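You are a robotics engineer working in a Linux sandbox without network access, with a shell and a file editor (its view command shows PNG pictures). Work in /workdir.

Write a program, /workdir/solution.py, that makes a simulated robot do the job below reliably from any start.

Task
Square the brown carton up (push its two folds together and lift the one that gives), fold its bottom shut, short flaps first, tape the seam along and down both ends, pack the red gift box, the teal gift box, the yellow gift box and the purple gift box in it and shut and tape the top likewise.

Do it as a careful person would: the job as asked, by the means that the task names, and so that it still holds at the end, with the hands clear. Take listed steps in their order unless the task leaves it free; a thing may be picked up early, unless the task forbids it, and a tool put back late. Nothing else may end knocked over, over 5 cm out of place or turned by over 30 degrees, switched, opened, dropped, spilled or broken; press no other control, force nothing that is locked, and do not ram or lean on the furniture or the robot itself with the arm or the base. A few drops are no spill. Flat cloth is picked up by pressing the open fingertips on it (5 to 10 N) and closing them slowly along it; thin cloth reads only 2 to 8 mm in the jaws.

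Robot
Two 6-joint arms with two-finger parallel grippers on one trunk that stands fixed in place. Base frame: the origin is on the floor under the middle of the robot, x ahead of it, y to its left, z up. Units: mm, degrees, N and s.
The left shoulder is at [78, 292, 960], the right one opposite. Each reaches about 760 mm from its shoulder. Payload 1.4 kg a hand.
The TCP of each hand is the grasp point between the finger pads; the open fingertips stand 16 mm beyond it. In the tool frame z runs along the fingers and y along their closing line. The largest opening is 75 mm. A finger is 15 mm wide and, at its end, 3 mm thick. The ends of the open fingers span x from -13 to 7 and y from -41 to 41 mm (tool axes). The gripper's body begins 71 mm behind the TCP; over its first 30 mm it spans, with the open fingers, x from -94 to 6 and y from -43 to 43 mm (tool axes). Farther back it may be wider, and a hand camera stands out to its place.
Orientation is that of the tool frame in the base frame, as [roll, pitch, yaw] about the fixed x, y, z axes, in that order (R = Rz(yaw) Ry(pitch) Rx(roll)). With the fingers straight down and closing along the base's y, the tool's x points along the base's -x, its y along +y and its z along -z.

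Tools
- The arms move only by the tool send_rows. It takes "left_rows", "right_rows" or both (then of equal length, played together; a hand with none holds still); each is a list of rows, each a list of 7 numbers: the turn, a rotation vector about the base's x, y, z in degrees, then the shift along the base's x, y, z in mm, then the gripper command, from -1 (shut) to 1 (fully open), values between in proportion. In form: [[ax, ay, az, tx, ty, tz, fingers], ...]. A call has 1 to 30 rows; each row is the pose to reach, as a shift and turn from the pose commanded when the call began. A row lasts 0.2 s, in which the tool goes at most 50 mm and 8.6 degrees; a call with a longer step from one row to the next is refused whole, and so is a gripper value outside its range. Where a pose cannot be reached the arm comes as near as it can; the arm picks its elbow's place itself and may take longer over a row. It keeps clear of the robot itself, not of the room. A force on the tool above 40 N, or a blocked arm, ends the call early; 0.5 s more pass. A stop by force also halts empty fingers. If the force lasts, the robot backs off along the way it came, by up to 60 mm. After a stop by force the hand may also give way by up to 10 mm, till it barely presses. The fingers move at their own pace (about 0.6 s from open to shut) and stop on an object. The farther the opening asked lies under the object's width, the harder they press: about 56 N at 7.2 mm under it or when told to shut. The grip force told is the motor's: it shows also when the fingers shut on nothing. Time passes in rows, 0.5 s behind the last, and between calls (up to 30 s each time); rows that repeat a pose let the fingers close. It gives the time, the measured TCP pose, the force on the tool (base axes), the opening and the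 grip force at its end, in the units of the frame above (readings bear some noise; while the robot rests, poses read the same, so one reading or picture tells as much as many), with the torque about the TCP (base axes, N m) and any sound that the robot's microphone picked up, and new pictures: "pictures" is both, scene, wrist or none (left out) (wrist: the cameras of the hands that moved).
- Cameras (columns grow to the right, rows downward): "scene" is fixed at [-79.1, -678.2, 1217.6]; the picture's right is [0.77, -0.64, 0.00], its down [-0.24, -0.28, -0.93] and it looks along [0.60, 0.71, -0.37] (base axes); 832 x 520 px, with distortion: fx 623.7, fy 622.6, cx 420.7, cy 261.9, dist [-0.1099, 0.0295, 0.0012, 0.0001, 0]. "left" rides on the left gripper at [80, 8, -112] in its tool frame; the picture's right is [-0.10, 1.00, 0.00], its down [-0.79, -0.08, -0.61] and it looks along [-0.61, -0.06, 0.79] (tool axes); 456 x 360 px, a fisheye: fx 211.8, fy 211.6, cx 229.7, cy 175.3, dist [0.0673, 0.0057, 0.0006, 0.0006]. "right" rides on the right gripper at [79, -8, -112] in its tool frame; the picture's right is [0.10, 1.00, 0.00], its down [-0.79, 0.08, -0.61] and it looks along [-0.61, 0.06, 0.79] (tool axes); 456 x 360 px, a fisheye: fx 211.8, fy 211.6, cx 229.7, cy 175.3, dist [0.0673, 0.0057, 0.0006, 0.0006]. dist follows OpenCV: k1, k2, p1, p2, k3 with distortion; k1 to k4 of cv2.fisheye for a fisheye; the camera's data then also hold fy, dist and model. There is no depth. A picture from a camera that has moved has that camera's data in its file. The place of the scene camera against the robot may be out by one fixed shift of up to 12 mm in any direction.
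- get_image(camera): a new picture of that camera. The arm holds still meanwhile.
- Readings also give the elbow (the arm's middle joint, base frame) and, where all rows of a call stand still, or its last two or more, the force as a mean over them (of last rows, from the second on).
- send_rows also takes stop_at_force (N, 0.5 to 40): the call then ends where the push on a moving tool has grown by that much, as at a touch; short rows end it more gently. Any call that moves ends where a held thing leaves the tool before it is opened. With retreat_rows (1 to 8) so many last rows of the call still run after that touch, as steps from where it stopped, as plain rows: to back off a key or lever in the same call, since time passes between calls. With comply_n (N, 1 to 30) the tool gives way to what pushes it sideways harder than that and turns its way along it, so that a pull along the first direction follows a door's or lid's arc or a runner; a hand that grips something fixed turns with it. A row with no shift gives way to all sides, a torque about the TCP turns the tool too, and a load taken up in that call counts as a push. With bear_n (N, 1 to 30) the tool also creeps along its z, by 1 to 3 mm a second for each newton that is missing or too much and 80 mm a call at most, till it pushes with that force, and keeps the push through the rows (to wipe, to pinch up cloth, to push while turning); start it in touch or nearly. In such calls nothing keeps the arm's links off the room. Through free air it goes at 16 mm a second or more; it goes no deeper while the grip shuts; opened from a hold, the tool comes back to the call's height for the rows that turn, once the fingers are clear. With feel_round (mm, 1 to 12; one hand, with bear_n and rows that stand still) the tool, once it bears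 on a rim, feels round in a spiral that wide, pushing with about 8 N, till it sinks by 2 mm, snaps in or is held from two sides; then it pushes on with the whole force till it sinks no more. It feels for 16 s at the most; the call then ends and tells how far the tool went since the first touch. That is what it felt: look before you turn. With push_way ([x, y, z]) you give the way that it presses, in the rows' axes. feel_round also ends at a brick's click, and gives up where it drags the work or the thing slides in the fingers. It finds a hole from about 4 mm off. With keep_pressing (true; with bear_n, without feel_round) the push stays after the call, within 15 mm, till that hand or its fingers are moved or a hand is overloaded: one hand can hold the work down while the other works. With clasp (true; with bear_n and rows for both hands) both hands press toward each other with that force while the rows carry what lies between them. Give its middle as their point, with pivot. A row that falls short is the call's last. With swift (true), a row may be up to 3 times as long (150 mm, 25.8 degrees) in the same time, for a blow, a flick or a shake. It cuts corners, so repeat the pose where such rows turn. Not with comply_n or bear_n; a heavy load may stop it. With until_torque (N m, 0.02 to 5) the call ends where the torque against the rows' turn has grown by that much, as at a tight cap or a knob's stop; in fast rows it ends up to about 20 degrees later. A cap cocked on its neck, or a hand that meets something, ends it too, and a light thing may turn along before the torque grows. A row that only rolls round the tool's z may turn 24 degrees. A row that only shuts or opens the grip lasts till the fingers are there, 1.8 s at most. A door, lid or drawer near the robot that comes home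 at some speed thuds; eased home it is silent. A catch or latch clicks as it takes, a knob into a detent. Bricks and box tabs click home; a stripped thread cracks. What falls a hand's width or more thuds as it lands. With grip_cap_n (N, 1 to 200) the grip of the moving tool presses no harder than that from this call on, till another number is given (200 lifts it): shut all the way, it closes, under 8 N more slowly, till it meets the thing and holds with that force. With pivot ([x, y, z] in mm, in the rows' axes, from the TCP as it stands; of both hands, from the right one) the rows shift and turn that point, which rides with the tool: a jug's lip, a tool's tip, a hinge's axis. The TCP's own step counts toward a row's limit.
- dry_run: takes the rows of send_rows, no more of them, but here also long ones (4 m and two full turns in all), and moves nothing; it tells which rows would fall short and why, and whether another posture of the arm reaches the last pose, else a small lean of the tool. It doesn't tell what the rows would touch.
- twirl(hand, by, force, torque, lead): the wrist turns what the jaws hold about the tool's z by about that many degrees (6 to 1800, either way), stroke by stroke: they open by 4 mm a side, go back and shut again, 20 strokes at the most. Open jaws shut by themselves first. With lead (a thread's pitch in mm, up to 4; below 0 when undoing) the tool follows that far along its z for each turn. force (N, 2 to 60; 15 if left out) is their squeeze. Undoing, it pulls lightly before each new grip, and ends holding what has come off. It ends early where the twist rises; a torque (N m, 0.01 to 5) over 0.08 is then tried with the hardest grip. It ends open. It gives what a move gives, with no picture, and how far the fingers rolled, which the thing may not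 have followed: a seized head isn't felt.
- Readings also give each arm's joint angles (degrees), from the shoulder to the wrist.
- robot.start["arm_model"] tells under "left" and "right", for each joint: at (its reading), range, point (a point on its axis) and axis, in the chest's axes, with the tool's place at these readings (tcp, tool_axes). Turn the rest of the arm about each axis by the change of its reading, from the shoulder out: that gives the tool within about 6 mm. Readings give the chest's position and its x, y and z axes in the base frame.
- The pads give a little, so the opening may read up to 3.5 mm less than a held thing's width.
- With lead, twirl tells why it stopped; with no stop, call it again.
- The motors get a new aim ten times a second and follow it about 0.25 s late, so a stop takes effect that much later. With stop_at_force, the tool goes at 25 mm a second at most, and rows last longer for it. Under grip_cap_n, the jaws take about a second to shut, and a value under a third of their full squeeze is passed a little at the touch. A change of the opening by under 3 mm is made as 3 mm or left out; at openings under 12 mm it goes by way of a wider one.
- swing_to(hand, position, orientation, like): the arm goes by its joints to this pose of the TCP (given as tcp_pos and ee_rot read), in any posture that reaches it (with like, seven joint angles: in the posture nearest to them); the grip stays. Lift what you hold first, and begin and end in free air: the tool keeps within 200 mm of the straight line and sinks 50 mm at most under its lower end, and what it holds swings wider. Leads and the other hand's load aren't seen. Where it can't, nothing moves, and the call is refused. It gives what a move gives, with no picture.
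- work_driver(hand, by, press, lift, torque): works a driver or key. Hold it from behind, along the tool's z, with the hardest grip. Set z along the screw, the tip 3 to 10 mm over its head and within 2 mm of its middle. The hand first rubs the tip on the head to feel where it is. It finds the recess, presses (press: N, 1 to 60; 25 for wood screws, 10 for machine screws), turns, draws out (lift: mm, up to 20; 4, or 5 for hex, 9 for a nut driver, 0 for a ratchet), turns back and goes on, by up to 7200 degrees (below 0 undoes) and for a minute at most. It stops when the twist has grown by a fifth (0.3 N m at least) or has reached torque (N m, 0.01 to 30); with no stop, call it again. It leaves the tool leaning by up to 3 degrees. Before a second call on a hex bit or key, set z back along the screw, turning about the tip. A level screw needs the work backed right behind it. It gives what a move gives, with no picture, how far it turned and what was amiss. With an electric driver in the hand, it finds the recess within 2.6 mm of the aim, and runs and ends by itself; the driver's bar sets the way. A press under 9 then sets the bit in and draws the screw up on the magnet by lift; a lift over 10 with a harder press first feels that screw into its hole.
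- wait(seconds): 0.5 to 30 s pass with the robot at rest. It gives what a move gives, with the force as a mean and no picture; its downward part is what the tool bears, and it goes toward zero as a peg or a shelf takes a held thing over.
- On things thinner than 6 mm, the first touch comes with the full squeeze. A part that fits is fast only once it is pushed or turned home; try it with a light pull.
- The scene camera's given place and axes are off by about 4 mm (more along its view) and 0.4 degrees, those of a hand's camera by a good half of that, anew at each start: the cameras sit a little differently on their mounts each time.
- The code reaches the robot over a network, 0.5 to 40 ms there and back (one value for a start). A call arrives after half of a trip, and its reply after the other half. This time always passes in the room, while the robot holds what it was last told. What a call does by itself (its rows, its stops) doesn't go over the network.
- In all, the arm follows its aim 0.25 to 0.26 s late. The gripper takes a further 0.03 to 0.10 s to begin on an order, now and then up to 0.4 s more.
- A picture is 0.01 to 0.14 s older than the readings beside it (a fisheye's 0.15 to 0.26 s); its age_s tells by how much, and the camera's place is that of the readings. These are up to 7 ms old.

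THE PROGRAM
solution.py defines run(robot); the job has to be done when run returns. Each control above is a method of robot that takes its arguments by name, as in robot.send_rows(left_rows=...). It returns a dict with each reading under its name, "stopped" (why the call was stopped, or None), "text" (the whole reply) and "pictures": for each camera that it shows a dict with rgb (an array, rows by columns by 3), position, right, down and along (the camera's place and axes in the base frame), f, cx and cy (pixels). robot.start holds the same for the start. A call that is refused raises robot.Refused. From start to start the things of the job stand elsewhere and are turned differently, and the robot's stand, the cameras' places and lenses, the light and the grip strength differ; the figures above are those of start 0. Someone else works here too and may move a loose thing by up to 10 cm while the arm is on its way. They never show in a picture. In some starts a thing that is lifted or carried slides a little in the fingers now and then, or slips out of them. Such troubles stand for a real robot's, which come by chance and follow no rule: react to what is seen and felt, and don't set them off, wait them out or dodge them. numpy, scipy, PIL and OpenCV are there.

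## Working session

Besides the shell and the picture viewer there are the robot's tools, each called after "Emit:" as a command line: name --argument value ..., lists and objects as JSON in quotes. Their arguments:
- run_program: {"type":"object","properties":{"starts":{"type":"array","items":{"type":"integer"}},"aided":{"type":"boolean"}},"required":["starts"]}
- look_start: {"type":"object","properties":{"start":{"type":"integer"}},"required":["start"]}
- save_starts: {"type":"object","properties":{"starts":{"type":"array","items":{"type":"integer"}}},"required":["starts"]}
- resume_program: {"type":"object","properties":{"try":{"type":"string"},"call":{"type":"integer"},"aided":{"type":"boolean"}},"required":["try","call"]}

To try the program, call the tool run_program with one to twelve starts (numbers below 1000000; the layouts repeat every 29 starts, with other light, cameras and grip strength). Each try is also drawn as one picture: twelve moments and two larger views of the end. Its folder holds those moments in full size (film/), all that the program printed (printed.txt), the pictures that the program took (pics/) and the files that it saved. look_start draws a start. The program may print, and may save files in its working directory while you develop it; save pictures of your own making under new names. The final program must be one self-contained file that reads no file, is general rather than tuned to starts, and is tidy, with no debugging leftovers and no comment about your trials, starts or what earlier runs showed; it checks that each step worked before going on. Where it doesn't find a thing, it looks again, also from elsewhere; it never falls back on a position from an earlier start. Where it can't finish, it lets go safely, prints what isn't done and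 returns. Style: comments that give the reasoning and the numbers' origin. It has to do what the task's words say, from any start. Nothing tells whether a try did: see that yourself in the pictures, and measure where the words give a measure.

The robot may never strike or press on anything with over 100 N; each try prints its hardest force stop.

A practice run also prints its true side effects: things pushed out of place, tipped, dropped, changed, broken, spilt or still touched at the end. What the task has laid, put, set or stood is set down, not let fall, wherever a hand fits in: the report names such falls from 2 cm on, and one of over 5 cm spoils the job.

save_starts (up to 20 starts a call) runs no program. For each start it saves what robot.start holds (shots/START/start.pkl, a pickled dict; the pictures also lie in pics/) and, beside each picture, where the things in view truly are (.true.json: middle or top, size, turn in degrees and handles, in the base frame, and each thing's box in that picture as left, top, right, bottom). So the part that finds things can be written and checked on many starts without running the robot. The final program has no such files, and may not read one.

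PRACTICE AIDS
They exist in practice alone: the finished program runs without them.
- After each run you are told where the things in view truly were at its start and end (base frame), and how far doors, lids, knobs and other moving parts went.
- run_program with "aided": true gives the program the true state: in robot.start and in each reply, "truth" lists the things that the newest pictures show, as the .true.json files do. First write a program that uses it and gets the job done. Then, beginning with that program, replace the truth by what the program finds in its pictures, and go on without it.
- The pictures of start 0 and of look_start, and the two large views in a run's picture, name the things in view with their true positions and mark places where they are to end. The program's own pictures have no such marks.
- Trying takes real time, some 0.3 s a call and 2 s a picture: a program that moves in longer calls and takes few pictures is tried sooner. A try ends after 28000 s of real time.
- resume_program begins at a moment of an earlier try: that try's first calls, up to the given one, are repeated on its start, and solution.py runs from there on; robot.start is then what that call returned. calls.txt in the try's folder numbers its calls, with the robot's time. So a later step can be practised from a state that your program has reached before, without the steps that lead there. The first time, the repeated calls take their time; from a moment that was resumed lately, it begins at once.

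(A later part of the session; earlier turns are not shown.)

```bash
cd /workdir; cat src/b_motion.py src/c_things.py
```

```text
# ---------------------------------------------------------------- moving the arms

# Where a hand is to be: its tool point `point` at `at`, turned as R, with the jaws `opening` mm
# apart (None: as they are), pushing with `force`.
Way = namedtuple("Way", "at R opening force point", defaults=(None, ZERO, TIP))
ROOM = [Block((700, 0, TABLE - 100), np.eye(3), (1000, 3000, 200)),
        Block((50, 0, 865), np.eye(3), (250, 870, 90)),  # the plate that carries the arms
        Block((400, 530, 1000), np.eye(3), (2000, 200, 2000))]  # the room's left wall
MAX_LAG = 90  # mm: a hand that trails its aim by over 100 mm counts as blocked


def together(moments):
    """[{hand: way}, ...] -> {hand: [way, ...]}"""
    return {h: [m[h] for m in moments] for h in moments[0]}


class Arms:
    """Moves the hands in true coordinates.

    The joints are springs, so a push is made by aiming each joint beyond its place by torque over
    stiffness. What friction and sag leave over is learnt from the readings as the move goes on."""

    def __init__(self, robot):
        self.robot, self.reply = robot, robot.start
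        self.model = {h: Arm(h, tilt=-1.2) for h in SIDE}
        self.nudge = {h: ZERO for h in SIDE}  # true place minus the model's, from a close look in this posture
        self.opening = {h: self.reply[h + "_opening"] for h in SIDE}
        self.held = {h: () for h in SIDE}  # balls in the tool frame
        self.load = {h: (ZERO, 0.0) for h in SIDE}  # centre in the tool frame, weight
        self.heard = []
        self.sent, self.way, self.learnt = {}, {}, {}
        for h in SIDE:
            self.take_stock(h)

    def __getitem__(self, h):
        return self.model[h]

    def reading(self, h):
        R = Rotation.from_euler("xyz", self.reply[h + "_ee_rot"], degrees=True).as_matrix()
        return TOLD[h].inverse(np.array(self.reply[h + "_tcp_pos"]), R)[0]

    def joints(self, h):
        read, way = self.reading(h), self.way[h]
        q = read + self[h].beyond(read, self.torque(h, read, way.point, way.force))
        q[0] -= 0.15 * np.tanh((self.sent[h][0] - read[0]) / 0.2)  # no weight takes up the first joint's play
        return q

    def pose(self, h):
        p, R = self[h].forward(self.joints(h))
        return p + self.nudge[h], R

    def at(self, h):
        p, R = self.pose(h)
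        return p + R @ self.way[h].point

    def width(self, h):
        return self.reply[h + "_opening"]

    def body(self, h, q=None, opening=None):
        return self[h].body(self.joints(h) if q is None else q, self.width(h) if opening is None else opening, self.held[h])

    def solve(self, h, way):
        return self[h].inverse(way.at - way.R @ way.point - self.nudge[h], way.R)

    def take_stock(self, h):
        self.sent[h], self.learnt[h], self.way[h] = self.reading(h), np.zeros(6), Way(ZERO, DOWN)
        self.way[h] = Way(*self.pose(h), point=ZERO)

    def torque(self, h, q, point, force):
        centre, weight = self.load[h]
        return self[h].jacobian(q, point)[:, :3] @ force + self[h].jacobian(q, centre)[:, 2] * weight

    def push(self, h):
        """The force with which the tool point presses, from the joints' lag, weighted by their friction."""
        q, point = self.joints(h), self.way[h].point
        torque = np.radians(self.sent[h] - self.reading(h)) * STIFFNESS - self.torque(h, q, point, ZERO)
        return np.linalg.lstsq(self[h].jacobian(q, point)[:, :3] / STIFFNESS[:, None], torque / STIFFNESS, rcond=None)[0]

    def command(self, h, way):
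        q, margin = self.solve(h, way)
        if margin < -8:
            raise Trouble(f"a place is out of the {h} hand's reach")
        torque = self.torque(h, q, way.point, way.force)
        lag = np.degrees(torque / STIFFNESS)
        lag *= MAX_LAG / max(MAX_LAG, norm(np.radians(lag) @ self[h].jacobian(q, ZERO)[:, :3]) * 1000)
        return np.clip(q - self[h].beyond(q, torque) + lag + self.learnt[h], LOW + 1, HIGH - 1)

    def take(self, reply):
        self.reply = reply
        self.heard.append(str(reply.get("heard", "")))
        self.log()  # DEV

    def play(self, tracks, **options):
        """Send {hand: rows of six joint angles and the opening}."""
        for first in range(0, max(map(len, tracks.values())), 30):
            rows = {}
            for h, track in tracks.items():
                part = track[first:first + 30]
                (p0, R0), (p, R) = TOLD[h].forward(self.sent[h]), TOLD[h].forward(part[:, :6])
                rows[h + "_rows"] = np.c_[rotvec(R @ R0.T), p - p0, np.clip(part[:, 6] / 37.5 - 1, -1, 1)].tolist()
                self.sent[h], self.opening[h] = part[-1, :6], part[-1, 6]
            self.take(self.robot.send_rows(**rows, pictures="none", **options))
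            reason = self.reply["stopped"] or next((key for key in self.reply if "out of reach" in key), None)
            if reason:
                note('CUT', reason, self.reply.get(reason))  # DEV
                self.regain()
                raise Trouble(f"a move was cut short: {reason}")

    def regain(self):
        """Rows count from the robot's own aim, which a stop changes; swing_to sets it to a known one."""
        for h in SIDE:
            self.take_stock(h)
        for h in SIDE:
            p, R = TOLD[h].forward(self.sent[h])
            try:
                self.take(self.robot.swing_to(hand=h, position=p.tolist(), like=np.insert(self.sent[h], 2, 0).tolist(),
                                              orientation=Rotation.from_matrix(R).as_euler("xyz", degrees=True).tolist()))
            except self.robot.Refused:
                continue

    def rows_between(self, h, a, b, pace):
        (p0, R0), (p1, R1) = TOLD[h].forward(a), TOLD[h].forward(b)
        return int(max(norm(p1 - p0) / pace, norm(rotvec(R1 @ R0.T)) / min(pace / 2, 6.5), np.abs(b - a).max() / 9)) + 1

    def go(self, paths, pace=15, learn=0.0, free=None, slack=14, dwell=1, **options):
        """Straight moves through {hand: way or list of ways}, `pace` mm a row.

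        Afterwards the share `learn` of the miss is added to later aims, except along free[hand],
        the direction in which the thing touched sets the place. Friction alone leaves some 5 mm:
        a miss of over `slack` means that something is in the way."""
        paths = {h: [w] if isinstance(w, Way) else w for h, w in paths.items()}
        tracks = {h: [] for h in paths}
        last = {h: self.sent[h] for h in paths}
        for goals in zip(*paths.values()):
            goals = dict(zip(paths, goals))
            count = max(self.rows_between(h, last[h], self.command(h, w), pace) for h, w in goals.items())
            for h, b in goals.items():
                a = self.way[h]
                a = a._replace(at=a.at + a.R @ (b.point - a.point), point=b.point)
                jump, spin = last[h] - self.command(h, a), rotvec(b.R @ a.R.T)
                if b.opening is not None:
                    self.opening[h] = b.opening
                for f in np.arange(1, count + 1) / count:
                    way = b._replace(at=a.at + f * (b.at - a.at), R=turn(f * spin) @ a.R, force=a.force + f * (b.force - a.force))
                    last[h] = self.command(h, way) + (1 - f) * jump
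                    tracks[h].append([*last[h], self.opening[h]])
                self.way[h] = b
        self.play({h: np.array(t + t[-1:] * dwell) for h, t in tracks.items()}, **options)
        for h in paths if learn else ():
            way, normal = self.way[h], (free or {}).get(h, ZERO)
            miss = way.at - self.at(h)
            miss = miss - normal * (miss @ normal)
            ahead = unit(way.force + 1e-9) * min(0, miss @ unit(way.force + 1e-9)) * way.force.any()  # what is pushed gave way early
            if norm(miss - ahead) > slack:
                raise Trouble(f"something is in the {h} hand's way")
            miss = np.r_[miss / 1000, np.radians(rotvec(way.R @ self.pose(h)[1].T))]
            step = np.linalg.solve(self[h].jacobian(self.joints(h), way.point).T, miss)
            self.learnt[h] = np.clip(self.learnt[h] + learn * np.degrees(step), -9, 9)

    def settle(self, paths, within=2.0, **options):
        """Go, and correct until the hands are where they should be."""
        for _ in range(3):
            self.go(paths, learn=0.85, **options)
            paths = {h: self.way[h] for h in paths}
            if max(norm(w.at - self.at(h)) for h, w in paths.items()) < within:
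                break

    def relax(self, *hands):
        for h in hands or SIDE:
            self.learnt[h] = np.zeros(6)

    def wait(self, seconds):
        self.take(self.robot.wait(seconds=seconds))

    def route(self, h, a, b, opening, blocks, other):
        """A path in joint space by two random via points: (cost, least room, its joints)."""
        rng, f = np.random.default_rng(0), np.linspace(0, 1, 9)[1:, None]

        def judge(vias):
            knots = np.concatenate([np.broadcast_to(a, vias[:, :1].shape), vias, np.broadcast_to(b, vias[:, :1].shape)], 1)
            q = (knots[:, :-1, None] + f * np.diff(knots, axis=1)[:, :, None]).reshape(len(vias), -1, 6)
            balls = self.body(h, q, opening)
            room = np.minimum(clearance(balls, blocks), gap(balls, other) - 10)
            stride = np.abs(np.diff(knots, axis=1) * [1, 1, 1, 0.6, 0.6, 0.5]).max(-1)
            cost = ((shortfall(room, 30) / 60 + shortfall(room, 8) + 1) * np.repeat(stride + 3, 8, 1)).sum(1)
            k = cost.argmin()
            return cost[k], room[k].min(), vias[k], knots[k], room[k]

        straight = a + np.outer([1 / 3, 2 / 3], b - a)
        raised = [np.array([a, b]) + [0, -lift, 0, 0, 0, 0] for lift in (6, 12, 20, 30)]
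        best = judge(straight[None])
        if best[1] < 25:
            best = judge(np.clip([straight, *raised], LOW + 4, HIGH - 4))
            for spread in (16, 12, 8, 6, 4, 25, 12, 6):
                if spread == 25 and best[1] > 8:
                    break
                noise = rng.normal(0, spread, (40, 2, 6)) * (np.arange(40) > 0)[:, None, None]
                best = judge(np.clip(best[2] + noise, LOW + 4, HIGH - 4))
        return best[0], best[1] - min(max(best[4][-1], 0), self.room(h, a, opening, blocks, other), 6), best[3]

    def room(self, h, q, opening, blocks, other):
        balls = self.body(h, q, opening)
        return min(clearance(balls, blocks), gap(balls, other) - 10)

    def travel(self, goals, blocks, pace=42):
        """Free moves to {hand: way} that keep clear of the blocks and of the other arm."""
        self.relax(*goals)
        self.nudge.update(dict.fromkeys(goals, ZERO))
        start = {h: self.joints(h) for h in SIDE}
        end = {h: np.clip(self.solve(h, w)[0], LOW + 2, HIGH - 2) for h, w in goals.items()}
        wide = {h: self.width(h) if w.opening is None else w.opening for h, w in goals.items()}
        plans = []
        for order in {tuple(goals), tuple(goals)[::-1]} if len(goals) > 1 else [tuple(goals)]:
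            now, plan = dict(start), {}
            for h in order:
                plan[h] = self.route(h, start[h], end[h], wide[h], blocks, self.body(OTHER[h], now[OTHER[h]]))
                now[h] = end[h]
            plans.append(plan)
        plan = min(plans, key=lambda p: (sum(r[0] for r in p.values()), tuple(p)))
        note('travel', {h: (round(r[0]), round(r[1])) for h, r in plan.items()})  # DEV
        if min(r[1] for r in plan.values()) < -4:
            raise Trouble("no free way for the hands")
        tracks = {}
        for h, (_, _, knots) in plan.items():
            self.way[h] = goals[h]
            knots = [self.sent[h]] + [self.command(h, Way(*self[h].forward(q), point=ZERO)) for q in (*knots[1:3], end[h])]
            legs = [np.linspace(a, b, self.rows_along(h, a, b, pace) + 1)[1:] for a, b in zip(knots, knots[1:])]
            opening = self.opening[h] if goals[h].opening is None else goals[h].opening
            tracks[h] = np.vstack(knots[:1] * (3 if opening < self.opening[h] - 5 else 0) + legs + [knots[-1]])  # jaws shut before they set off
            tracks[h] = np.c_[tracks[h], np.full(len(tracks[h]), opening)]
        if len(tracks) == 2:  # both at once where that keeps them apart too
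            count = max(map(len, tracks.values()))
            both = {h: t[np.minimum(np.arange(count), len(t) - 1)] for h, t in tracks.items()}
            apart = gap(*(self.body(h, t[:, :6] + self[h].offset.value, wide[h]) for h, t in both.items()))
            if apart.min() > min(40, apart[0] - 1, apart[-1] - 1):
                return self.play(both)
        for h, track in tracks.items():
            self.play({h: track})

    def rows_along(self, h, a, b, pace):
        p, R = TOLD[h].forward(np.linspace(a, b, 9))
        spin = norm(rotvec(R[1:] @ np.swapaxes(R[:-1], 1, 2))).max()
        return int(8 * max(norm(np.diff(p, axis=0)).max() / pace, spin / min(pace / 4, 8))) + 1
# ---------------------------------------------------------------- the things of the job

SHORT, LONG = 0, 1
BOARD = 3.5  # thickness of the carton's card
FLAP = 76.4  # from hinge to edge
INSIDE = (150, 220)  # length of the short and the long walls
HALF_HEIGHT = (46.7, 50.7)  # the long walls are taller, so that their flaps lie on the short ones
FLAT = 2.1  # corner angle of the flat carton: the card's thickness keeps it from 0
SIDES = [(SHORT, -1), (SHORT, 1), (LONG, -1), (LONG, 1)]


class Carton:
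    """The carton as a hinged model.

    U runs along the seam, to the right; A points to the end that is worked on; N = A x U points
    away from the robot when it stands, and up when it lies. `corner` is 90 when it is square.
    `flaps` and `under` are the fold angles, in the order of SIDES, at that end and the other."""

    def __init__(self, centre, U, A=Z, corner=90.0, flaps=(0,) * 4, under=(0,) * 4):
        self.centre, self.U, self.A, self.N = np.array(centre, float), U, A, np.cross(A, U)
        self.corner, self.flaps, self.under = corner, flaps, under
        self.axes = np.array([U, self.N, A]).T
        self.yaw, self.upright, self.sealed = heading(U), A[2] > 0.5, under[0] > 45

    @classmethod
    def standing(cls, x, y, yaw, corner=90.0, sealed=False, flaps=(0,) * 4):
        """On its upright flaps, or on its sealed bottom."""
        height = HALF_HEIGHT[LONG] + (BOARD / 2 if sealed else FLAP)
        return cls((x, y, TABLE + height), yawed(yaw)[:, 0], Z, corner, flaps, (90 * sealed,) * 4)

    @classmethod
    def lying(cls, x, y, yaw, corner=90.0, sealed=False):
        """On a long wall, whose middle is at x, y, with the end to work on toward the robot."""
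        U, ahead, _ = yawed(yaw).T
        centre = np.array([x, y, TABLE + BOARD]) + INSIDE[SHORT] / 2 * (U * cosd(corner) + Z * sind(corner))
        return cls(centre, U, -ahead, corner, under=(90 * sealed,) * 4)

    def but(self, **changes):
        return Carton(**{key: changes.get(key, getattr(self, key)) for key in ("centre", "U", "A", "corner", "flaps", "under")})

    def pose(self):
        x, y, _ = self.centre if self.upright else self.wall(LONG, -1)[0]
        return x, y, self.yaw, self.corner, *self.flaps

    def posed(self, x, y, yaw, corner, *flaps):
        return (Carton.standing if self.upright else Carton.lying)(x, y, yaw, corner, self.sealed).but(flaps=flaps)

    def looseness(self):
        """By how much the corner and the flaps may be off."""
        return (0,) * 5 if self.corner < 10 else (1.5 if self.sealed else 12, *[10 if 10 < f < 80 else 5 for f in self.flaps])

    def point(self, u, n, a):
        """a counts from the short flaps' hinges."""
        return self.centre + self.axes @ [u, n, a + HALF_HEIGHT[SHORT]]

    def local(self, p):
        return (p - self.point(0, 0, 0)) @ self.axes

    def wall(self, kind, sign):
        """Its middle, its direction and its outward normal."""
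        slant = self.U * cosd(self.corner) + self.N * sind(self.corner)
        along, across = (slant, self.U * INSIDE[LONG]) if kind == SHORT else (self.U, slant * INSIDE[SHORT])
        out = sign * unit(across - along * (across @ along))
        return self.centre + sign * across / 2 + out * BOARD / 2, along, out

    def flap(self, kind, sign, fold, end=1):
        """The middle of its hinge, its direction from there, and the normal of its outer face."""
        middle, _, out = self.wall(kind, sign)
        A = end * self.A
        return middle + A * HALF_HEIGHT[kind], A * cosd(fold) - out * sind(fold), out * cosd(fold) + A * sind(fold)

    def panels(self):
        """{(end, kind, sign): Block}; end 0 is the wall."""
        panels = {}
        for k, (kind, sign) in enumerate(SIDES):
            middle, along, out = self.wall(kind, sign)
            panels[0, kind, sign] = Block(middle, np.array([along, self.A, out]).T, (INSIDE[kind], 2 * HALF_HEIGHT[kind], BOARD))
            for end, folds in ((1, self.flaps), (-1, self.under)):
                hinge, outward, normal = self.flap(kind, sign, folds[k], end)
                panels[end, kind, sign] = Block(hinge + outward * FLAP / 2, np.array([along, outward, normal]).T, (INSIDE[kind] - 6, FLAP, BOARD))
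        return panels

    def blocks(self, *but_for):
        return [block for key, block in self.panels().items() if key not in but_for]

    def faces(self):
        """The blocks as pictures show them: when it lies flat, its dark rims are lost in their shadows."""
        return [Block(b.centre + 1.25 * Z, b.axes, 2 * b.half - [0, 1, 2.5]) if self.corner < 10 else b for b in self.blocks()]

    def hull(self):
        """One block round the walls and what is below them."""
        top = self.point(0, 0, 6)
        size = (227 + 150 * abs(cosd(self.corner)), 150 * sind(self.corner) + 7, top[2] - TABLE)
        return Block((*top[:2], (top[2] + TABLE) / 2), self.axes, size)


GIFTS = ("red", "teal", "yellow", "purple")
GIFT = np.array([54, 54, 76.0])
ON_BOARD = TABLE + 8

# A thing that stands level: the middle of its foot, and its yaw.
Place = namedtuple("Place", "foot yaw")


def gift_block(gift):
    return Block(gift.foot + Z * GIFT[2] / 2, yawed(gift.yaw), GIFT)


# The tape gun in its own frame: the origin is the roller's middle, x runs from the handle to the
# nose, y from the roller's side to the roll's. It lies with z up.
ROLL = np.array([-104.5, 57.5, 0])  # middle of the roll of tape, whose radius is 55
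ROLLER = 12.5  # radius
GUN_CENTRE, GUN_WEIGHT = np.array([-121, 50, 0.0]), 4.4
GUN_BALLS = np.array([(x, 33, 0, 20) for x in (-281, -251, -221, -191)] + [(-6, 8, z, 20) for z in (-15, 15)]
                     + [(*(ROLL + 28 * yawed(a)[:, 0]), 36) for a in range(0, 360, 60)], float)


def gun_frame(gun):
    """Origin and axes of a lying gun, whose Place is that of its roll."""
    axes = yawed(gun.yaw)
    return gun.foot + Z * 29 - axes @ ROLL, axes


def gun_blocks(gun):
    origin, axes = gun_frame(gun)
    return ([Block(origin + axes @ [-232, 33, 0], axes, (126, 22, 36)), Block(origin + axes @ [-16, 10, 0], axes, (60, 50, 58))]
            + [Block(origin + axes @ ROLL, axes @ yawed(a), (102, 43, 58)) for a in (0, 45, 90, 135)])
```

```bash
cd /workdir; sed -n 1,380p src/f_steps.py
```

```text
# ---------------------------------------------------------------- the job

WORK_YAW = -52.0

# The right hand while it lifts the fold, in the flat carton's frame: the pad of its outer finger is the ramp.
RAMP_POINT, RAMP_CLEAR = np.array([0, -37.5, 16]), (250, -45, 145)
RAMP_START, RAMP_END = frame((-0.65, 0.2, -1), -Y), frame((-0.68, 0.21, -0.7), np.array([-0.14, -0.98, -0.15]))


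def lifting(corner):
    """The ramp's place under the right wall, and the hand's orientation."""
    R = turn(rotvec(RAMP_END @ RAMP_START.T) * np.clip((corner - 15) / 45, 0, 1)) @ RAMP_START
    return np.array([110 + 142 * cosd(corner), -35, 142 * sind(corner) - 4 * cosd(corner)]), R


FLAT_RIM = [(u, v, 0) for u in np.linspace(-113, 263, 9) for v in np.linspace(-127, 127, 7) if abs(u - 75) > 180 or abs(v) > 120]

# Ways to pinch a flap, in its frame (along the hinge, normal, toward the edge).
PINCHES = np.array([frame((sind(a), 0, -cosd(a)), s * X) for a in range(-60, 61, 5) for s in (1, -1)])
PINCH_AT = 57  # from the hinge: the pads lie wholly on the flap

CREASE = (260, 380)  # N mm that begin to bend a short and a long flap's crease
PUSH_AT = 57  # from a short flap's hinge
RIDGE_TIPS = np.array([(x, y, 16.0) for x in (-8, 7) for y in (-3, 3)])
RIDGES = unit(np.array([(x, y, -20) for x in (-33, 7) for y in (-11, 11)]) - RIDGE_TIPS)
RAMP_REACH = 24


def ridge_slopes(R, inward):
    """Slopes of the shut fingers' four long edges, seen along the flap's edge."""
    ridges = RIDGES @ np.swapaxes(R, -1, -2)
    return np.degrees(np.arctan2(ridges[..., 2], ridges @ inward))


def ramp_place(box, sign, u, slope, fold, up):
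    """Where the fingertip is while the sloping fingers lie on a long flap's edge."""
    hinge, outward, normal = box.flap(LONG, sign, fold)
    slope = min(slope, 90 - fold)
    down = RAMP_REACH * (sign * box.N * cosd(slope) - Z * sind(slope))
    return hinge + box.U * u + outward * FLAP + normal * BOARD / 2 + down + Z * up + sign * box.N * 0.6 * min(up, 25)


def gun_grip(lean, side, x):
    """The hand on the gun's handle, in the gun's frame; side 1 has its camera toward the nose."""
    return np.array([x, 33, -6.0]), frame((sind(lean), 0, -cosd(lean)), side * X)


WORKING_GRIP = gun_grip(12, 1, -188)
ON_WALL, ON_TOP = 113.5 + ROLLER, 5.8 + ROLLER  # the roller's middle when it touches the carton


def on_gun(gun, grip):
    origin, axes = gun_frame(gun)
    return Way(origin + axes @ grip[0], axes @ grip[1], point=ZERO)


# The gifts go into the left end, so that the right flap can be bent in past square beside them.
# (u, n, and the way in which the gift is tilted: the fingers thicken upward and must miss the flaps)
SLOTS = [(-76, 40, (0, -14)), (-4, 40, (0, -14)), (-75, -38, (14, 0)), (-1, -38, (0, 0))]
GIFT_GRIP = GIFT[2] - 10  # the TCP over the gift's foot
GIFT_BALLS = np.array([(0, 0, z, 38) for z in (30, 46)], float)
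OVER_GIFTS = 95
LEANS = range(-24, 49, 6)  # about the closing line, toward the camera


def gift_pose(gift, up=0):
    return gift.foot + up * Z, yawed(gift.yaw)


def slot_path(box, slot):
    """Poses of a gift from over the rim down to the floor.

    It enters nearer to the middle, and tilted toward the robot: so high, the hand can't point down."""
    u, n, tilt = slot
    tilt, entry = box.axes @ [*tilt, 0], -18 * box.N
    edge, up = tilt / max(norm(tilt), 1) * GIFT[0] / 2, Z * GIFT[2] / 2
    centre = box.point(u, n, -2 * HALF_HEIGHT[SHORT] + BOARD / 2) + edge + turn(np.cross(Z, tilt)) @ (up - edge)
    inward = box.axes @ [12 * (u < -50), -12 * np.sign(n), 0]
    turns = [turn(np.cross(Z, between(tilt, entry, f))) for f in (1, 0.55, 0.2, 0, 0)]
    return [(centre + height * Z + share * inward - T @ up, T @ box.axes) for T, height, share in zip(turns, (205, 140, 95, 55, 0), (1, 1, 0.3, 0, 0))]


def on_gift(pose, grip, opening=None):
    foot, axes = pose
    return Way(foot + axes[:, 2] * GIFT_GRIP, axes @ grip, opening, point=ZERO)


def gift_grips(arm, poses, blocks, opening=75, leans=LEANS):
    """Ranking of the grips, in the gift's frame, that can follow its poses."""
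    stops = [Stop(foot + axes[:, 2] * GIFT_GRIP, axes, blocks) for foot, axes in poses]
    return merged({lean: arm.rank(stops, lambda G: np.full(len(G), abs(lean) / 12), among=yawed(np.arange(4) * 90) @ DOWN @ about(1, -lean),
                              point=ZERO, opening=opening) for lean in leans})


def flap_frame(box, sign, u, fold):
    hinge, outward, _ = box.flap(LONG, sign, fold)
    return hinge + box.U * u + outward * PINCH_AT, np.array([box.U, np.cross(outward, box.U), outward]).T


class Job:
    def __init__(self, robot):
        self.arms = Arms(robot)
        self.eyes = Eyes(robot, self.arms)
        self.box = None
        self.filled = []

    def around(self):
        return ROOM + self.eyes.blocks()

    def travel(self, pace=42, **goals):
        self.arms.travel(goals, self.around() + self.box.blocks(), pace)

    def approach(self, pace=42, **goals):
        """Travel to the carton, and make sure from there that it is where the hands expect it."""
        self.travel(pace, **goals)
        self.eyes.sight(list(goals), self.box)

    def look(self, *otherwise):
        """With both hands out of the way, see where the carton has got to."""
        self.travel(**PARK)
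        self.box = self.eyes.look(self.box, *otherwise)

    def spot(self, length, width, yaw, wish, room=12, overhang=15):
        """The free place nearest to `wish` for a footprint of this size."""
        x, y = np.meshgrid(np.arange(330, 640, 5.0), np.arange(-330, 20, 5.0))
        centres = np.c_[x.ravel(), y.ravel(), np.full(x.size, TABLE + 4)]
        k = np.linspace(-0.5, 0.5, 9)
        rim = np.array([(a * length, b * width, 0) for a in k for b in k if max(abs(a), abs(b)) == 0.5]) @ yawed(yaw).T
        points = centres[:, None] + rim
        free = clearance(np.concatenate([points, np.zeros(points.shape[:2] + (1,))], -1), self.eyes.footprints())
        cost = norm(centres[:, :2] - wish) + 5 * shortfall(free, room) + 2 * shortfall(points[..., 0].min(1), self.eyes.edge - overhang)
        note('spot', centres[cost.argmin()], free[cost.argmin()])  # DEV
        return centres[cost.argmin(), :2]

    def work_spot(self, sealed=False):
        """The tape gun pushes the carton some way along its seam, so room is left at its left end.

        Sealed, it stands lower: farther out, the gun then clears the robot's plate."""
        U = yawed(WORK_YAW)[:2, 0]
        return self.spot(227 + 24, 157, WORK_YAW, np.array([475 if sealed else 450, -145]) - 12 * U, overhang=55) + 12 * U

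    # -------- squaring

    def lie_cost(self, x, y, yaw):
        """How badly a place suits for squaring, for arrays of places of the flat carton: 0 is good."""
        axes, origin = yawed(yaw), np.stack([x, y, np.full_like(x, TABLE + BOARD)], -1)
        spots = lambda points: origin[:, None] + np.array(points, float) @ np.swapaxes(axes, 1, 2)
        room = lambda points, blocks: clearance(np.pad(spots(points), ((0, 0), (0, 0), (0, 1))), blocks)
        arm = self.arms["right"]
        reach = lambda p, R: arm.inverse(spots([p])[:, 0] - axes @ R @ RAMP_POINT, axes @ R)
        cost = shortfall(reach(*lifting(50))[1], 14) + shortfall(reach(RAMP_CLEAR, RAMP_START)[1], 6)
        cost += shortfall(clearance(arm.body(reach((268, -35, 0), RAMP_START)[0], 75)[:, TIPS:], self.around()[1:]), 14)
        cost += shortfall(spots([(0, -125, 0)])[:, 0, 0], 332)  # nearer, the left hand meets the robot's plate
        cost += 3 * shortfall(room(FLAT_RIM + [(280, v, 0) for v in (-50, -20)], self.eyes.footprints()), 8)
        cost += shortfall(room([(-110, v, 70) for v in range(-120, 121, 20)], self.eyes.gift_blocks()), 45) / 8
        return cost + shortfall(spots([(u, -127, 0) for u in (0, 260)])[..., 0].min(1), self.eyes.edge + 5) / 4

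    def shift_flat(self):
        """Slide the flat carton to where both hands can work on it; returns False if it lies there."""
        arms, flat = self.arms, self.box
        origin = flat.wall(LONG, -1)[0]
        x, y, yaw = (v.ravel() for v in np.meshgrid(np.arange(440, 561, 10.0), np.arange(-210, -29, 10.0), np.arange(-108, -73, 4.0)))
        x, y, yaw = np.r_[origin[0], x], np.r_[origin[1], y], np.r_[flat.yaw, yaw]
        bad = self.lie_cost(x, y, yaw)
        k = np.argmin(bad + (np.hypot(x - x[0], y - y[0]) + 2 * abs(yaw - yaw[0])) / 8)
        note('lie', bad[0], bad[k], x[k], y[k], yaw[k])  # DEV
        if bad[0] < bad[k] + 40:
            return False
        # The open fingertips press on the middle: their pads hold better than the table does.
        ends = [np.array([x[i], y[i], TABLE + 2 * BOARD]) + yawed(yaw[i]) @ [75, 0, 0] for i in (0, k)]
        spin = yawed(yaw[k] - yaw[0])
        stops = [Stop(p + z * Z, T, self.around()) for p, T in zip(ends, (np.eye(3), spin)) for z in (0, 40)]
        R = arms["right"].rank(stops, lambda G: 0 * G[..., 0, 0], among=yawed(np.arange(0, 360, 10)) @ DOWN, opening=75).R[0]
        self.approach(right=Way(ends[0] + 45 * Z, R, 75))
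        arms.settle({"right": Way(ends[0] + 12 * Z, R)})
        arms.go({"right": [Way(ends[0], R, force=-f * Z) for f in (2, 8)]}, pace=6)
        pull = 2.5 * unit(ends[1] - ends[0])
        arms.go({"right": [Way(ends[0], R, force=pull - 8 * Z), Way(ends[1], spin @ R, force=pull - 8 * Z)]}, pace=8, learn=0.8, free={"right": Z})
        arms.go({"right": Way(ends[1], spin @ R, force=pull - 8 * Z)}, pace=8)
        arms.relax()
        arms.go({"right": [Way(arms.at("right"), spin @ R), Way(ends[1] + 50 * Z, spin @ R)]}, pace=12)
        self.box = Carton.lying(x[k], y[k], yaw[k], FLAT)
        return True

    def open_up(self):
        """Press the lower layer down by its ledge and lift the right fold."""
        arms, flat = self.arms, self.box
        U, V = flat.U, -flat.A
        axes, origin = np.array([U, V, Z]).T, flat.wall(LONG, -1)[0] + Z * BOARD / 2
        at = lambda u, v, z: origin + axes @ [u, v, z]
        reach = lambda c: np.array([(*at(-110 + r * cosd(c), v, r * sind(c)), 4) for r in range(30, 151, 20) for v in range(-120, 121, 30)])
        widest = max([c for c in range(90, 121, 2) if clearance(reach(c), self.eyes.gift_blocks()) > 12] + [90])
        sweep = Block(at(40, 0, 85), axes, (540, 254, 130))

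        def ramp(u, z, force=ZERO):
            return Way(at(u, -35, z), axes @ RAMP_START, 75, force, RAMP_POINT)

        def lift(corner, force=1.5):
            p, R = lifting(corner)
            return Way(at(*p), axes @ R, 75, force * (Z * cosd(corner) - U * sind(corner)), RAMP_POINT)

        passing = np.concatenate([arms.body("right", arms.solve("right", lift(c))[0], 75) for c in (60, 90, widest + 3)])
        pin = arms["left"].choose([Stop(at(0, v, z), blocks=self.around() + [sweep]) for v, z in ((-119, 0), (-140, 6), (-140, 50))],
                                  lambda G: angle(G[..., 2], axes @ [0.1, 0.75, -0.8]) ** 2 / 50 + angle(G[..., 0], -U) ** 2 / 600, want=8, other=passing)
        self.approach(left=Way(at(0, -140, 50), pin, 0), right=ramp(272, 60))
        arms.settle({"left": Way(at(0, -140, 22), pin), "right": ramp(272, 40)})
        arms.settle({"left": Way(at(0, -140, 6.5), pin), "right": ramp(272, 4)}, pace=10)
        arms.go({"left": Way(at(0, -119, 6.5), pin), "right": ramp(272, -2.5)}, pace=4)
        arms.go({"left": [Way(at(0, -119, 0), pin, force=-f * Z) for f in (3, 9)]}, pace=5)
        arms.go({"right": ramp(252, -3.5, -3 * U)}, pace=4)
        arms.go({"right": [lift(c) for c in (0, 10, 20, 30)]}, pace=8)
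        self.eyes.peek()  # DEV
        arms.go({"right": [lift(c) for c in np.linspace(40, widest + 3, 9)]}, pace=12)
        arms.wait(9)  # a crease keeps more of its bend when it is held
        self.eyes.peek()  # DEV
        arms.go({"right": [lift(c, 0) for c in np.linspace(widest, 45, 7)]}, pace=15)
        arms.go({"left": [Way(at(0, -125, 0), pin), Way(at(0, -140, 50), pin)],
                 "right": [lift(45, 0), ramp(0, 0)._replace(at=at(*RAMP_CLEAR))]}, pace=15)
        self.box = Carton.lying(*origin[:2], flat.yaw, 0.55 * widest)

    def stand_up(self, sealed):
        """Pinch the upper flap of the lying carton and turn it onto its far end, at the work place.

        The hand cannot lie level so near the robot: it comes down at the pitch `first`, and turns
        less than the carton does. The flap's crease takes up the difference."""
        arms, box = self.arms, self.box
        goal = Carton.standing(*self.work_spot(sealed), WORK_YAW, box.corner, sealed)
        depth, half = goal.centre[2] - TABLE, box.centre[2] - TABLE
        steepest, free = 76, 66  # from `free` on, the carton stands on its far edge and drops onto its end

        def held(t, u, first):
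            f = min(t / free, 1)
            U, ahead, _ = yawed(between(box.yaw, goal.yaw, ease(f))).T
            edge = between(box.centre - box.A * depth - Z * half, goal.centre - goal.N * half - Z * depth, ease(f))
            lift = 10 * np.sqrt(abs(np.sin(np.pi * f))) - 3 * (t > free)
            centre = edge + turn(-U * t) @ (Z * half - ahead * depth) + Z * lift
            return flap_frame(box.but(centre=centre, U=U, A=turn(-U * t) @ -ahead), 1, u, t - between(first, steepest, f))

        def around_edge(u, first):
            """Where the open jaws have the flap, which is still level, between them."""
            p, F = held(0, u, first)
            return flap_frame(box, 1, u, 0)[0] + (FLAP - PINCH_AT) * (box.A - F[:, 2]) + 17 * np.tan(np.radians(first)) * unit(Z - F[:, 2] * F[2, 2])

        options = []
        for u, first in ((u, first) for u in (-50, -25, 0, 25) for first in (18, 26, 35)):
            frames = [held(t, u, first) for t in (0, 20, 40, 60, 75, 90)]
            stops = [Stop(p, F @ frames[0][1].T, self.around()) for p, F in frames]
            stops += [Stop(around_edge(u, first) + d * frames[0][1][:, 2], np.eye(3), self.around() + box.blocks((1, LONG, 1))) for d in (0, 50)]
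            stops += [stops[5]._replace(at=stops[5].at + z * Z, blocks=goal.blocks((1, LONG, 1))) for z in (0, 50)]
            best = arms["right"].rank(stops, lambda G: (G[..., 2] @ box.U) ** 2 * 6, among=frames[0][1] @ PINCHES, point=ZERO, opening=46)
            balance = u + 75 * cosd(box.corner)  # how far the pinch is from above the carton's middle
            options.append((best.cost[0] + abs(balance) / 15 + first / 8, best.room[0], u, first, frames[0][1].T @ best.R[0]))
        cost, room, u, first, grip = min(options, key=lambda o: o[0])
        note('stand', cost, room, u, first, grip.round(2).tolist())  # DEV
        if room < -3:
            raise Trouble("no way to turn the carton up")

        def way(t):
            p, F = held(t, u, first)
            return Way(p, F @ grip, point=ZERO)

        inside = way(0)._replace(at=around_edge(u, first), opening=46)
        before = inside._replace(at=inside.at - 50 * inside.R[:, 2])
        self.approach(right=before._replace(at=before.at + 15 * Z))
        arms.settle({"right": before})
        arms.go({"right": inside}, pace=10, learn=0.5)
        self.eyes.peek()  # DEV
        self.pinch({"right": way(0)})
        self.eyes.peek()  # DEV
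        for start, end in ((0, 30), (30, free), (free, 90)):
            arms.go({"right": [way(t) for t in np.linspace(start, end, 6)[1:]]}, pace=14)
            self.eyes.peek()  # DEV
        done = way(90)._replace(at=between(way(90).at, flap_frame(goal, 1, u, 0)[0], 0.6), opening=44)
        arms.go({"right": done}, dwell=3)
        arms.relax()
        arms.go({"right": done._replace(at=done.at + 55 * Z)})
        self.box = goal

    def pinch(self, ways):
        self.arms.go({h: w._replace(opening=0) for h, w in ways.items()}, dwell=6, grip_cap_n=25)
        note('pinch', [self.arms.width(h) for h in ways])  # DEV

    def pull_square(self, widest=135, hold=10):
        """Pinch both long flaps and pull the corners past square, since the creases spring back."""
        arms, box = self.arms, self.box
        x, y = self.work_spot()
        goal = Carton.standing(x, y, WORK_YAW)
        state = lambda f, corner: box.but(centre=between(box.centre, goal.centre, f), U=yawed(between(box.yaw, goal.yaw, f))[:, 0], corner=corner)

        def ranking(h, u):
            sign, stops = -SIDE[h], []
            for b, up, opening in ((box, 0, 36), (box, 48, 36), (state(1, widest), 0, 4), (goal, 0, 30), (goal, 45, 30)):
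                p, F = flap_frame(b, sign, u, 0)
                stops.append(Stop(p + up * Z, b.axes @ box.axes.T, self.around() + b.blocks((1, LONG, sign)), [b.panels()[1, LONG, sign]], opening))
            return arms[h].rank(stops, lambda G: (G[..., 2] @ box.U) ** 2 * 4 + (70 - abs(u)) / 15, flap_frame(box, sign, u, 0)[1] @ PINCHES, ZERO, want=10)

        chosen, along = choose_both(**{h: merged({s * u: ranking(h, s * u) for u in (40, 55, 70)}) for h, s in SIDE.items()})

        def ways(b, up=0, opening=None, pull=0):
            frames = {h: flap_frame(b, -SIDE[h], along[h], 0) for h in SIDE}
            line = unit(frames["right"][0] - frames["left"][0])
            return {h: Way(p + up * Z, b.axes @ box.axes.T @ chosen[h], opening, SIDE[h] * pull * line, ZERO) for h, (p, _) in frames.items()}

        self.approach(**ways(box, 48, 40))
        arms.settle(ways(box, 44))
        arms.go(ways(box), pace=10, learn=0.5)
        self.pinch(ways(box))
        self.eyes.peek()  # DEV
        corners = np.linspace(box.corner, widest, 9)
        arms.go(together([ways(state(min(k / 4, 1), c), pull=min(k, 3)) for k, c in enumerate(corners)]), pace=12)
        self.eyes.peek()  # DEV
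        arms.go(ways(state(1, widest), pull=6))
        arms.wait(hold)
        self.eyes.peek()  # DEV
        arms.go(together([ways(state(1, c)) for c in np.linspace(widest, 90, 5)]), pace=15, learn=0.7)
        arms.go(ways(goal))
        self.eyes.peek()  # DEV
        arms.go(ways(goal, opening=30), dwell=3)
        arms.relax()
        arms.go(ways(goal, 48))
        self.box = goal

    # -------- folding

    def fold_short(self, folds):
        """Push both short flaps in with the fingertips, to {hand: angle}; returns a function for the ways.

        Pushed from both ends at once, the light carton stays where it is. Without a bottom it would
        fold flat between two points, so the left hand is open and holds its wall's direction."""
        arms, box = self.arms, self.box
        opening = {"left": 0 if box.sealed else 66, "right": 0}
        among = {"left": ORIENTATIONS if box.sealed else np.array([frame(box.U * cosd(p) - Z * sind(p), -Z) for p in range(36, 70, 2)]), "right": ORIENTATIONS}
        # (n, the hand's first tilt); on the top, the left finger keeps out of the far flap's way
        variants = {"left": [(-36, 0), (-26, 0)] if box.sealed else [(0, 0)], "right": [(n, tilt) for n in (-12, 0) for tilt in (0, 14, 28)]}

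        def place(h, variant, share, out):
            """The left hand steepens as its flap dips; the right one, which starts at the end of its reach, rights itself."""
            n, tilt = variants[h][int(variant)]
            hinge, outward, normal = box.flap(SHORT, SIDE[h], share * folds[h])
            T = turn(box.N * max(share * folds[h] - 100, 0) / 2 if h == "left" else box.U * tilt * (1 - share))
            return hinge + PUSH_AT * outward + out * normal + n * box.N, T, normal

        def ranking(h, variant):
            s, stops = SIDE[h], []
            for share, out in ((0, 36), (0.3, 4), (0.55, 30), (0.7, 4), (1.02, 4)):
                flap = box.but(flaps=(share * folds[h],) * 2 + (0, 0)).panels()[1, SHORT, s]
                stops.append(Stop(*place(h, variant, share, out)[:2], self.around() + box.blocks((1, SHORT, -1), (1, SHORT, 1)), [flap]))
            if box.sealed and h == "left":
                stops[-1].blocks.extend(box.but(flaps=(fold,) * 4).panels()[1, LONG, 1] for fold in range(10, 100, 10))
            slant = -Z - s * box.U * (1.1 if h == "left" else 0.3)
            return arms[h].rank(stops, lambda G: angle(G[..., 2], slant) ** 2 / 200 + np.abs(variants[h][variant]).sum() / 8,
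                                among[h], opening=opening[h], keep=500, want=14)

        chosen, variant = choose_both(**{h: merged({k: ranking(h, k) for k in range(len(variants[h]))}) for h in SIDE})

        def ways(share, out=4, effort=dict.fromkeys(SIDE, 0)):
            places = {h: place(h, variant[h], share, out) for h in SIDE}
            return {h: Way(p, T @ chosen[h], opening[h], -normal * effort[h] * min(share * 8, 1)) for h, (p, T, normal) in places.items()}

        def reached(h):
            hinge, outward, normal = box.flap(SHORT, SIDE[h], 70)
            return (74 + heading((arms.at(h) - hinge) @ np.array([outward, -normal]).T)) / folds[h]

        # The aim is never far ahead of the flaps: else the tips would slide down to the hinges.
        self.approach(**ways(0, 36))
        arms.go(ways(0, 24), learn=0.8)
        aim, done, effort = 0, 0, dict.fromkeys(SIDE, CREASE[SHORT] / PUSH_AT)
        while done < 0.975:
            last, aim = aim, min(max(done + 0.18, aim), 1)
            arms.go(together([ways(f, effort=effort) for f in np.linspace(last, aim, 3)]), pace=11, learn=0.6,
                    free={h: place(h, variant[h], aim, 0)[2] for h in SIDE}, slack=22)
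            effort = {h: effort[h] + np.clip(0.1 * folds[h] * (aim - reached(h)), -1, 1.5) for h in SIDE}
            done = min(map(reached, SIDE))
            note('short', aim, [reached(h) * folds[h] for h in SIDE], list(effort.values()))  # DEV
            self.eyes.peek()  # DEV
            if max(effort.values()) > 13:
                raise Trouble("a short flap is stuck")
        arms.wait(9)  # a crease keeps more of its bend when it is held
        return ways
```

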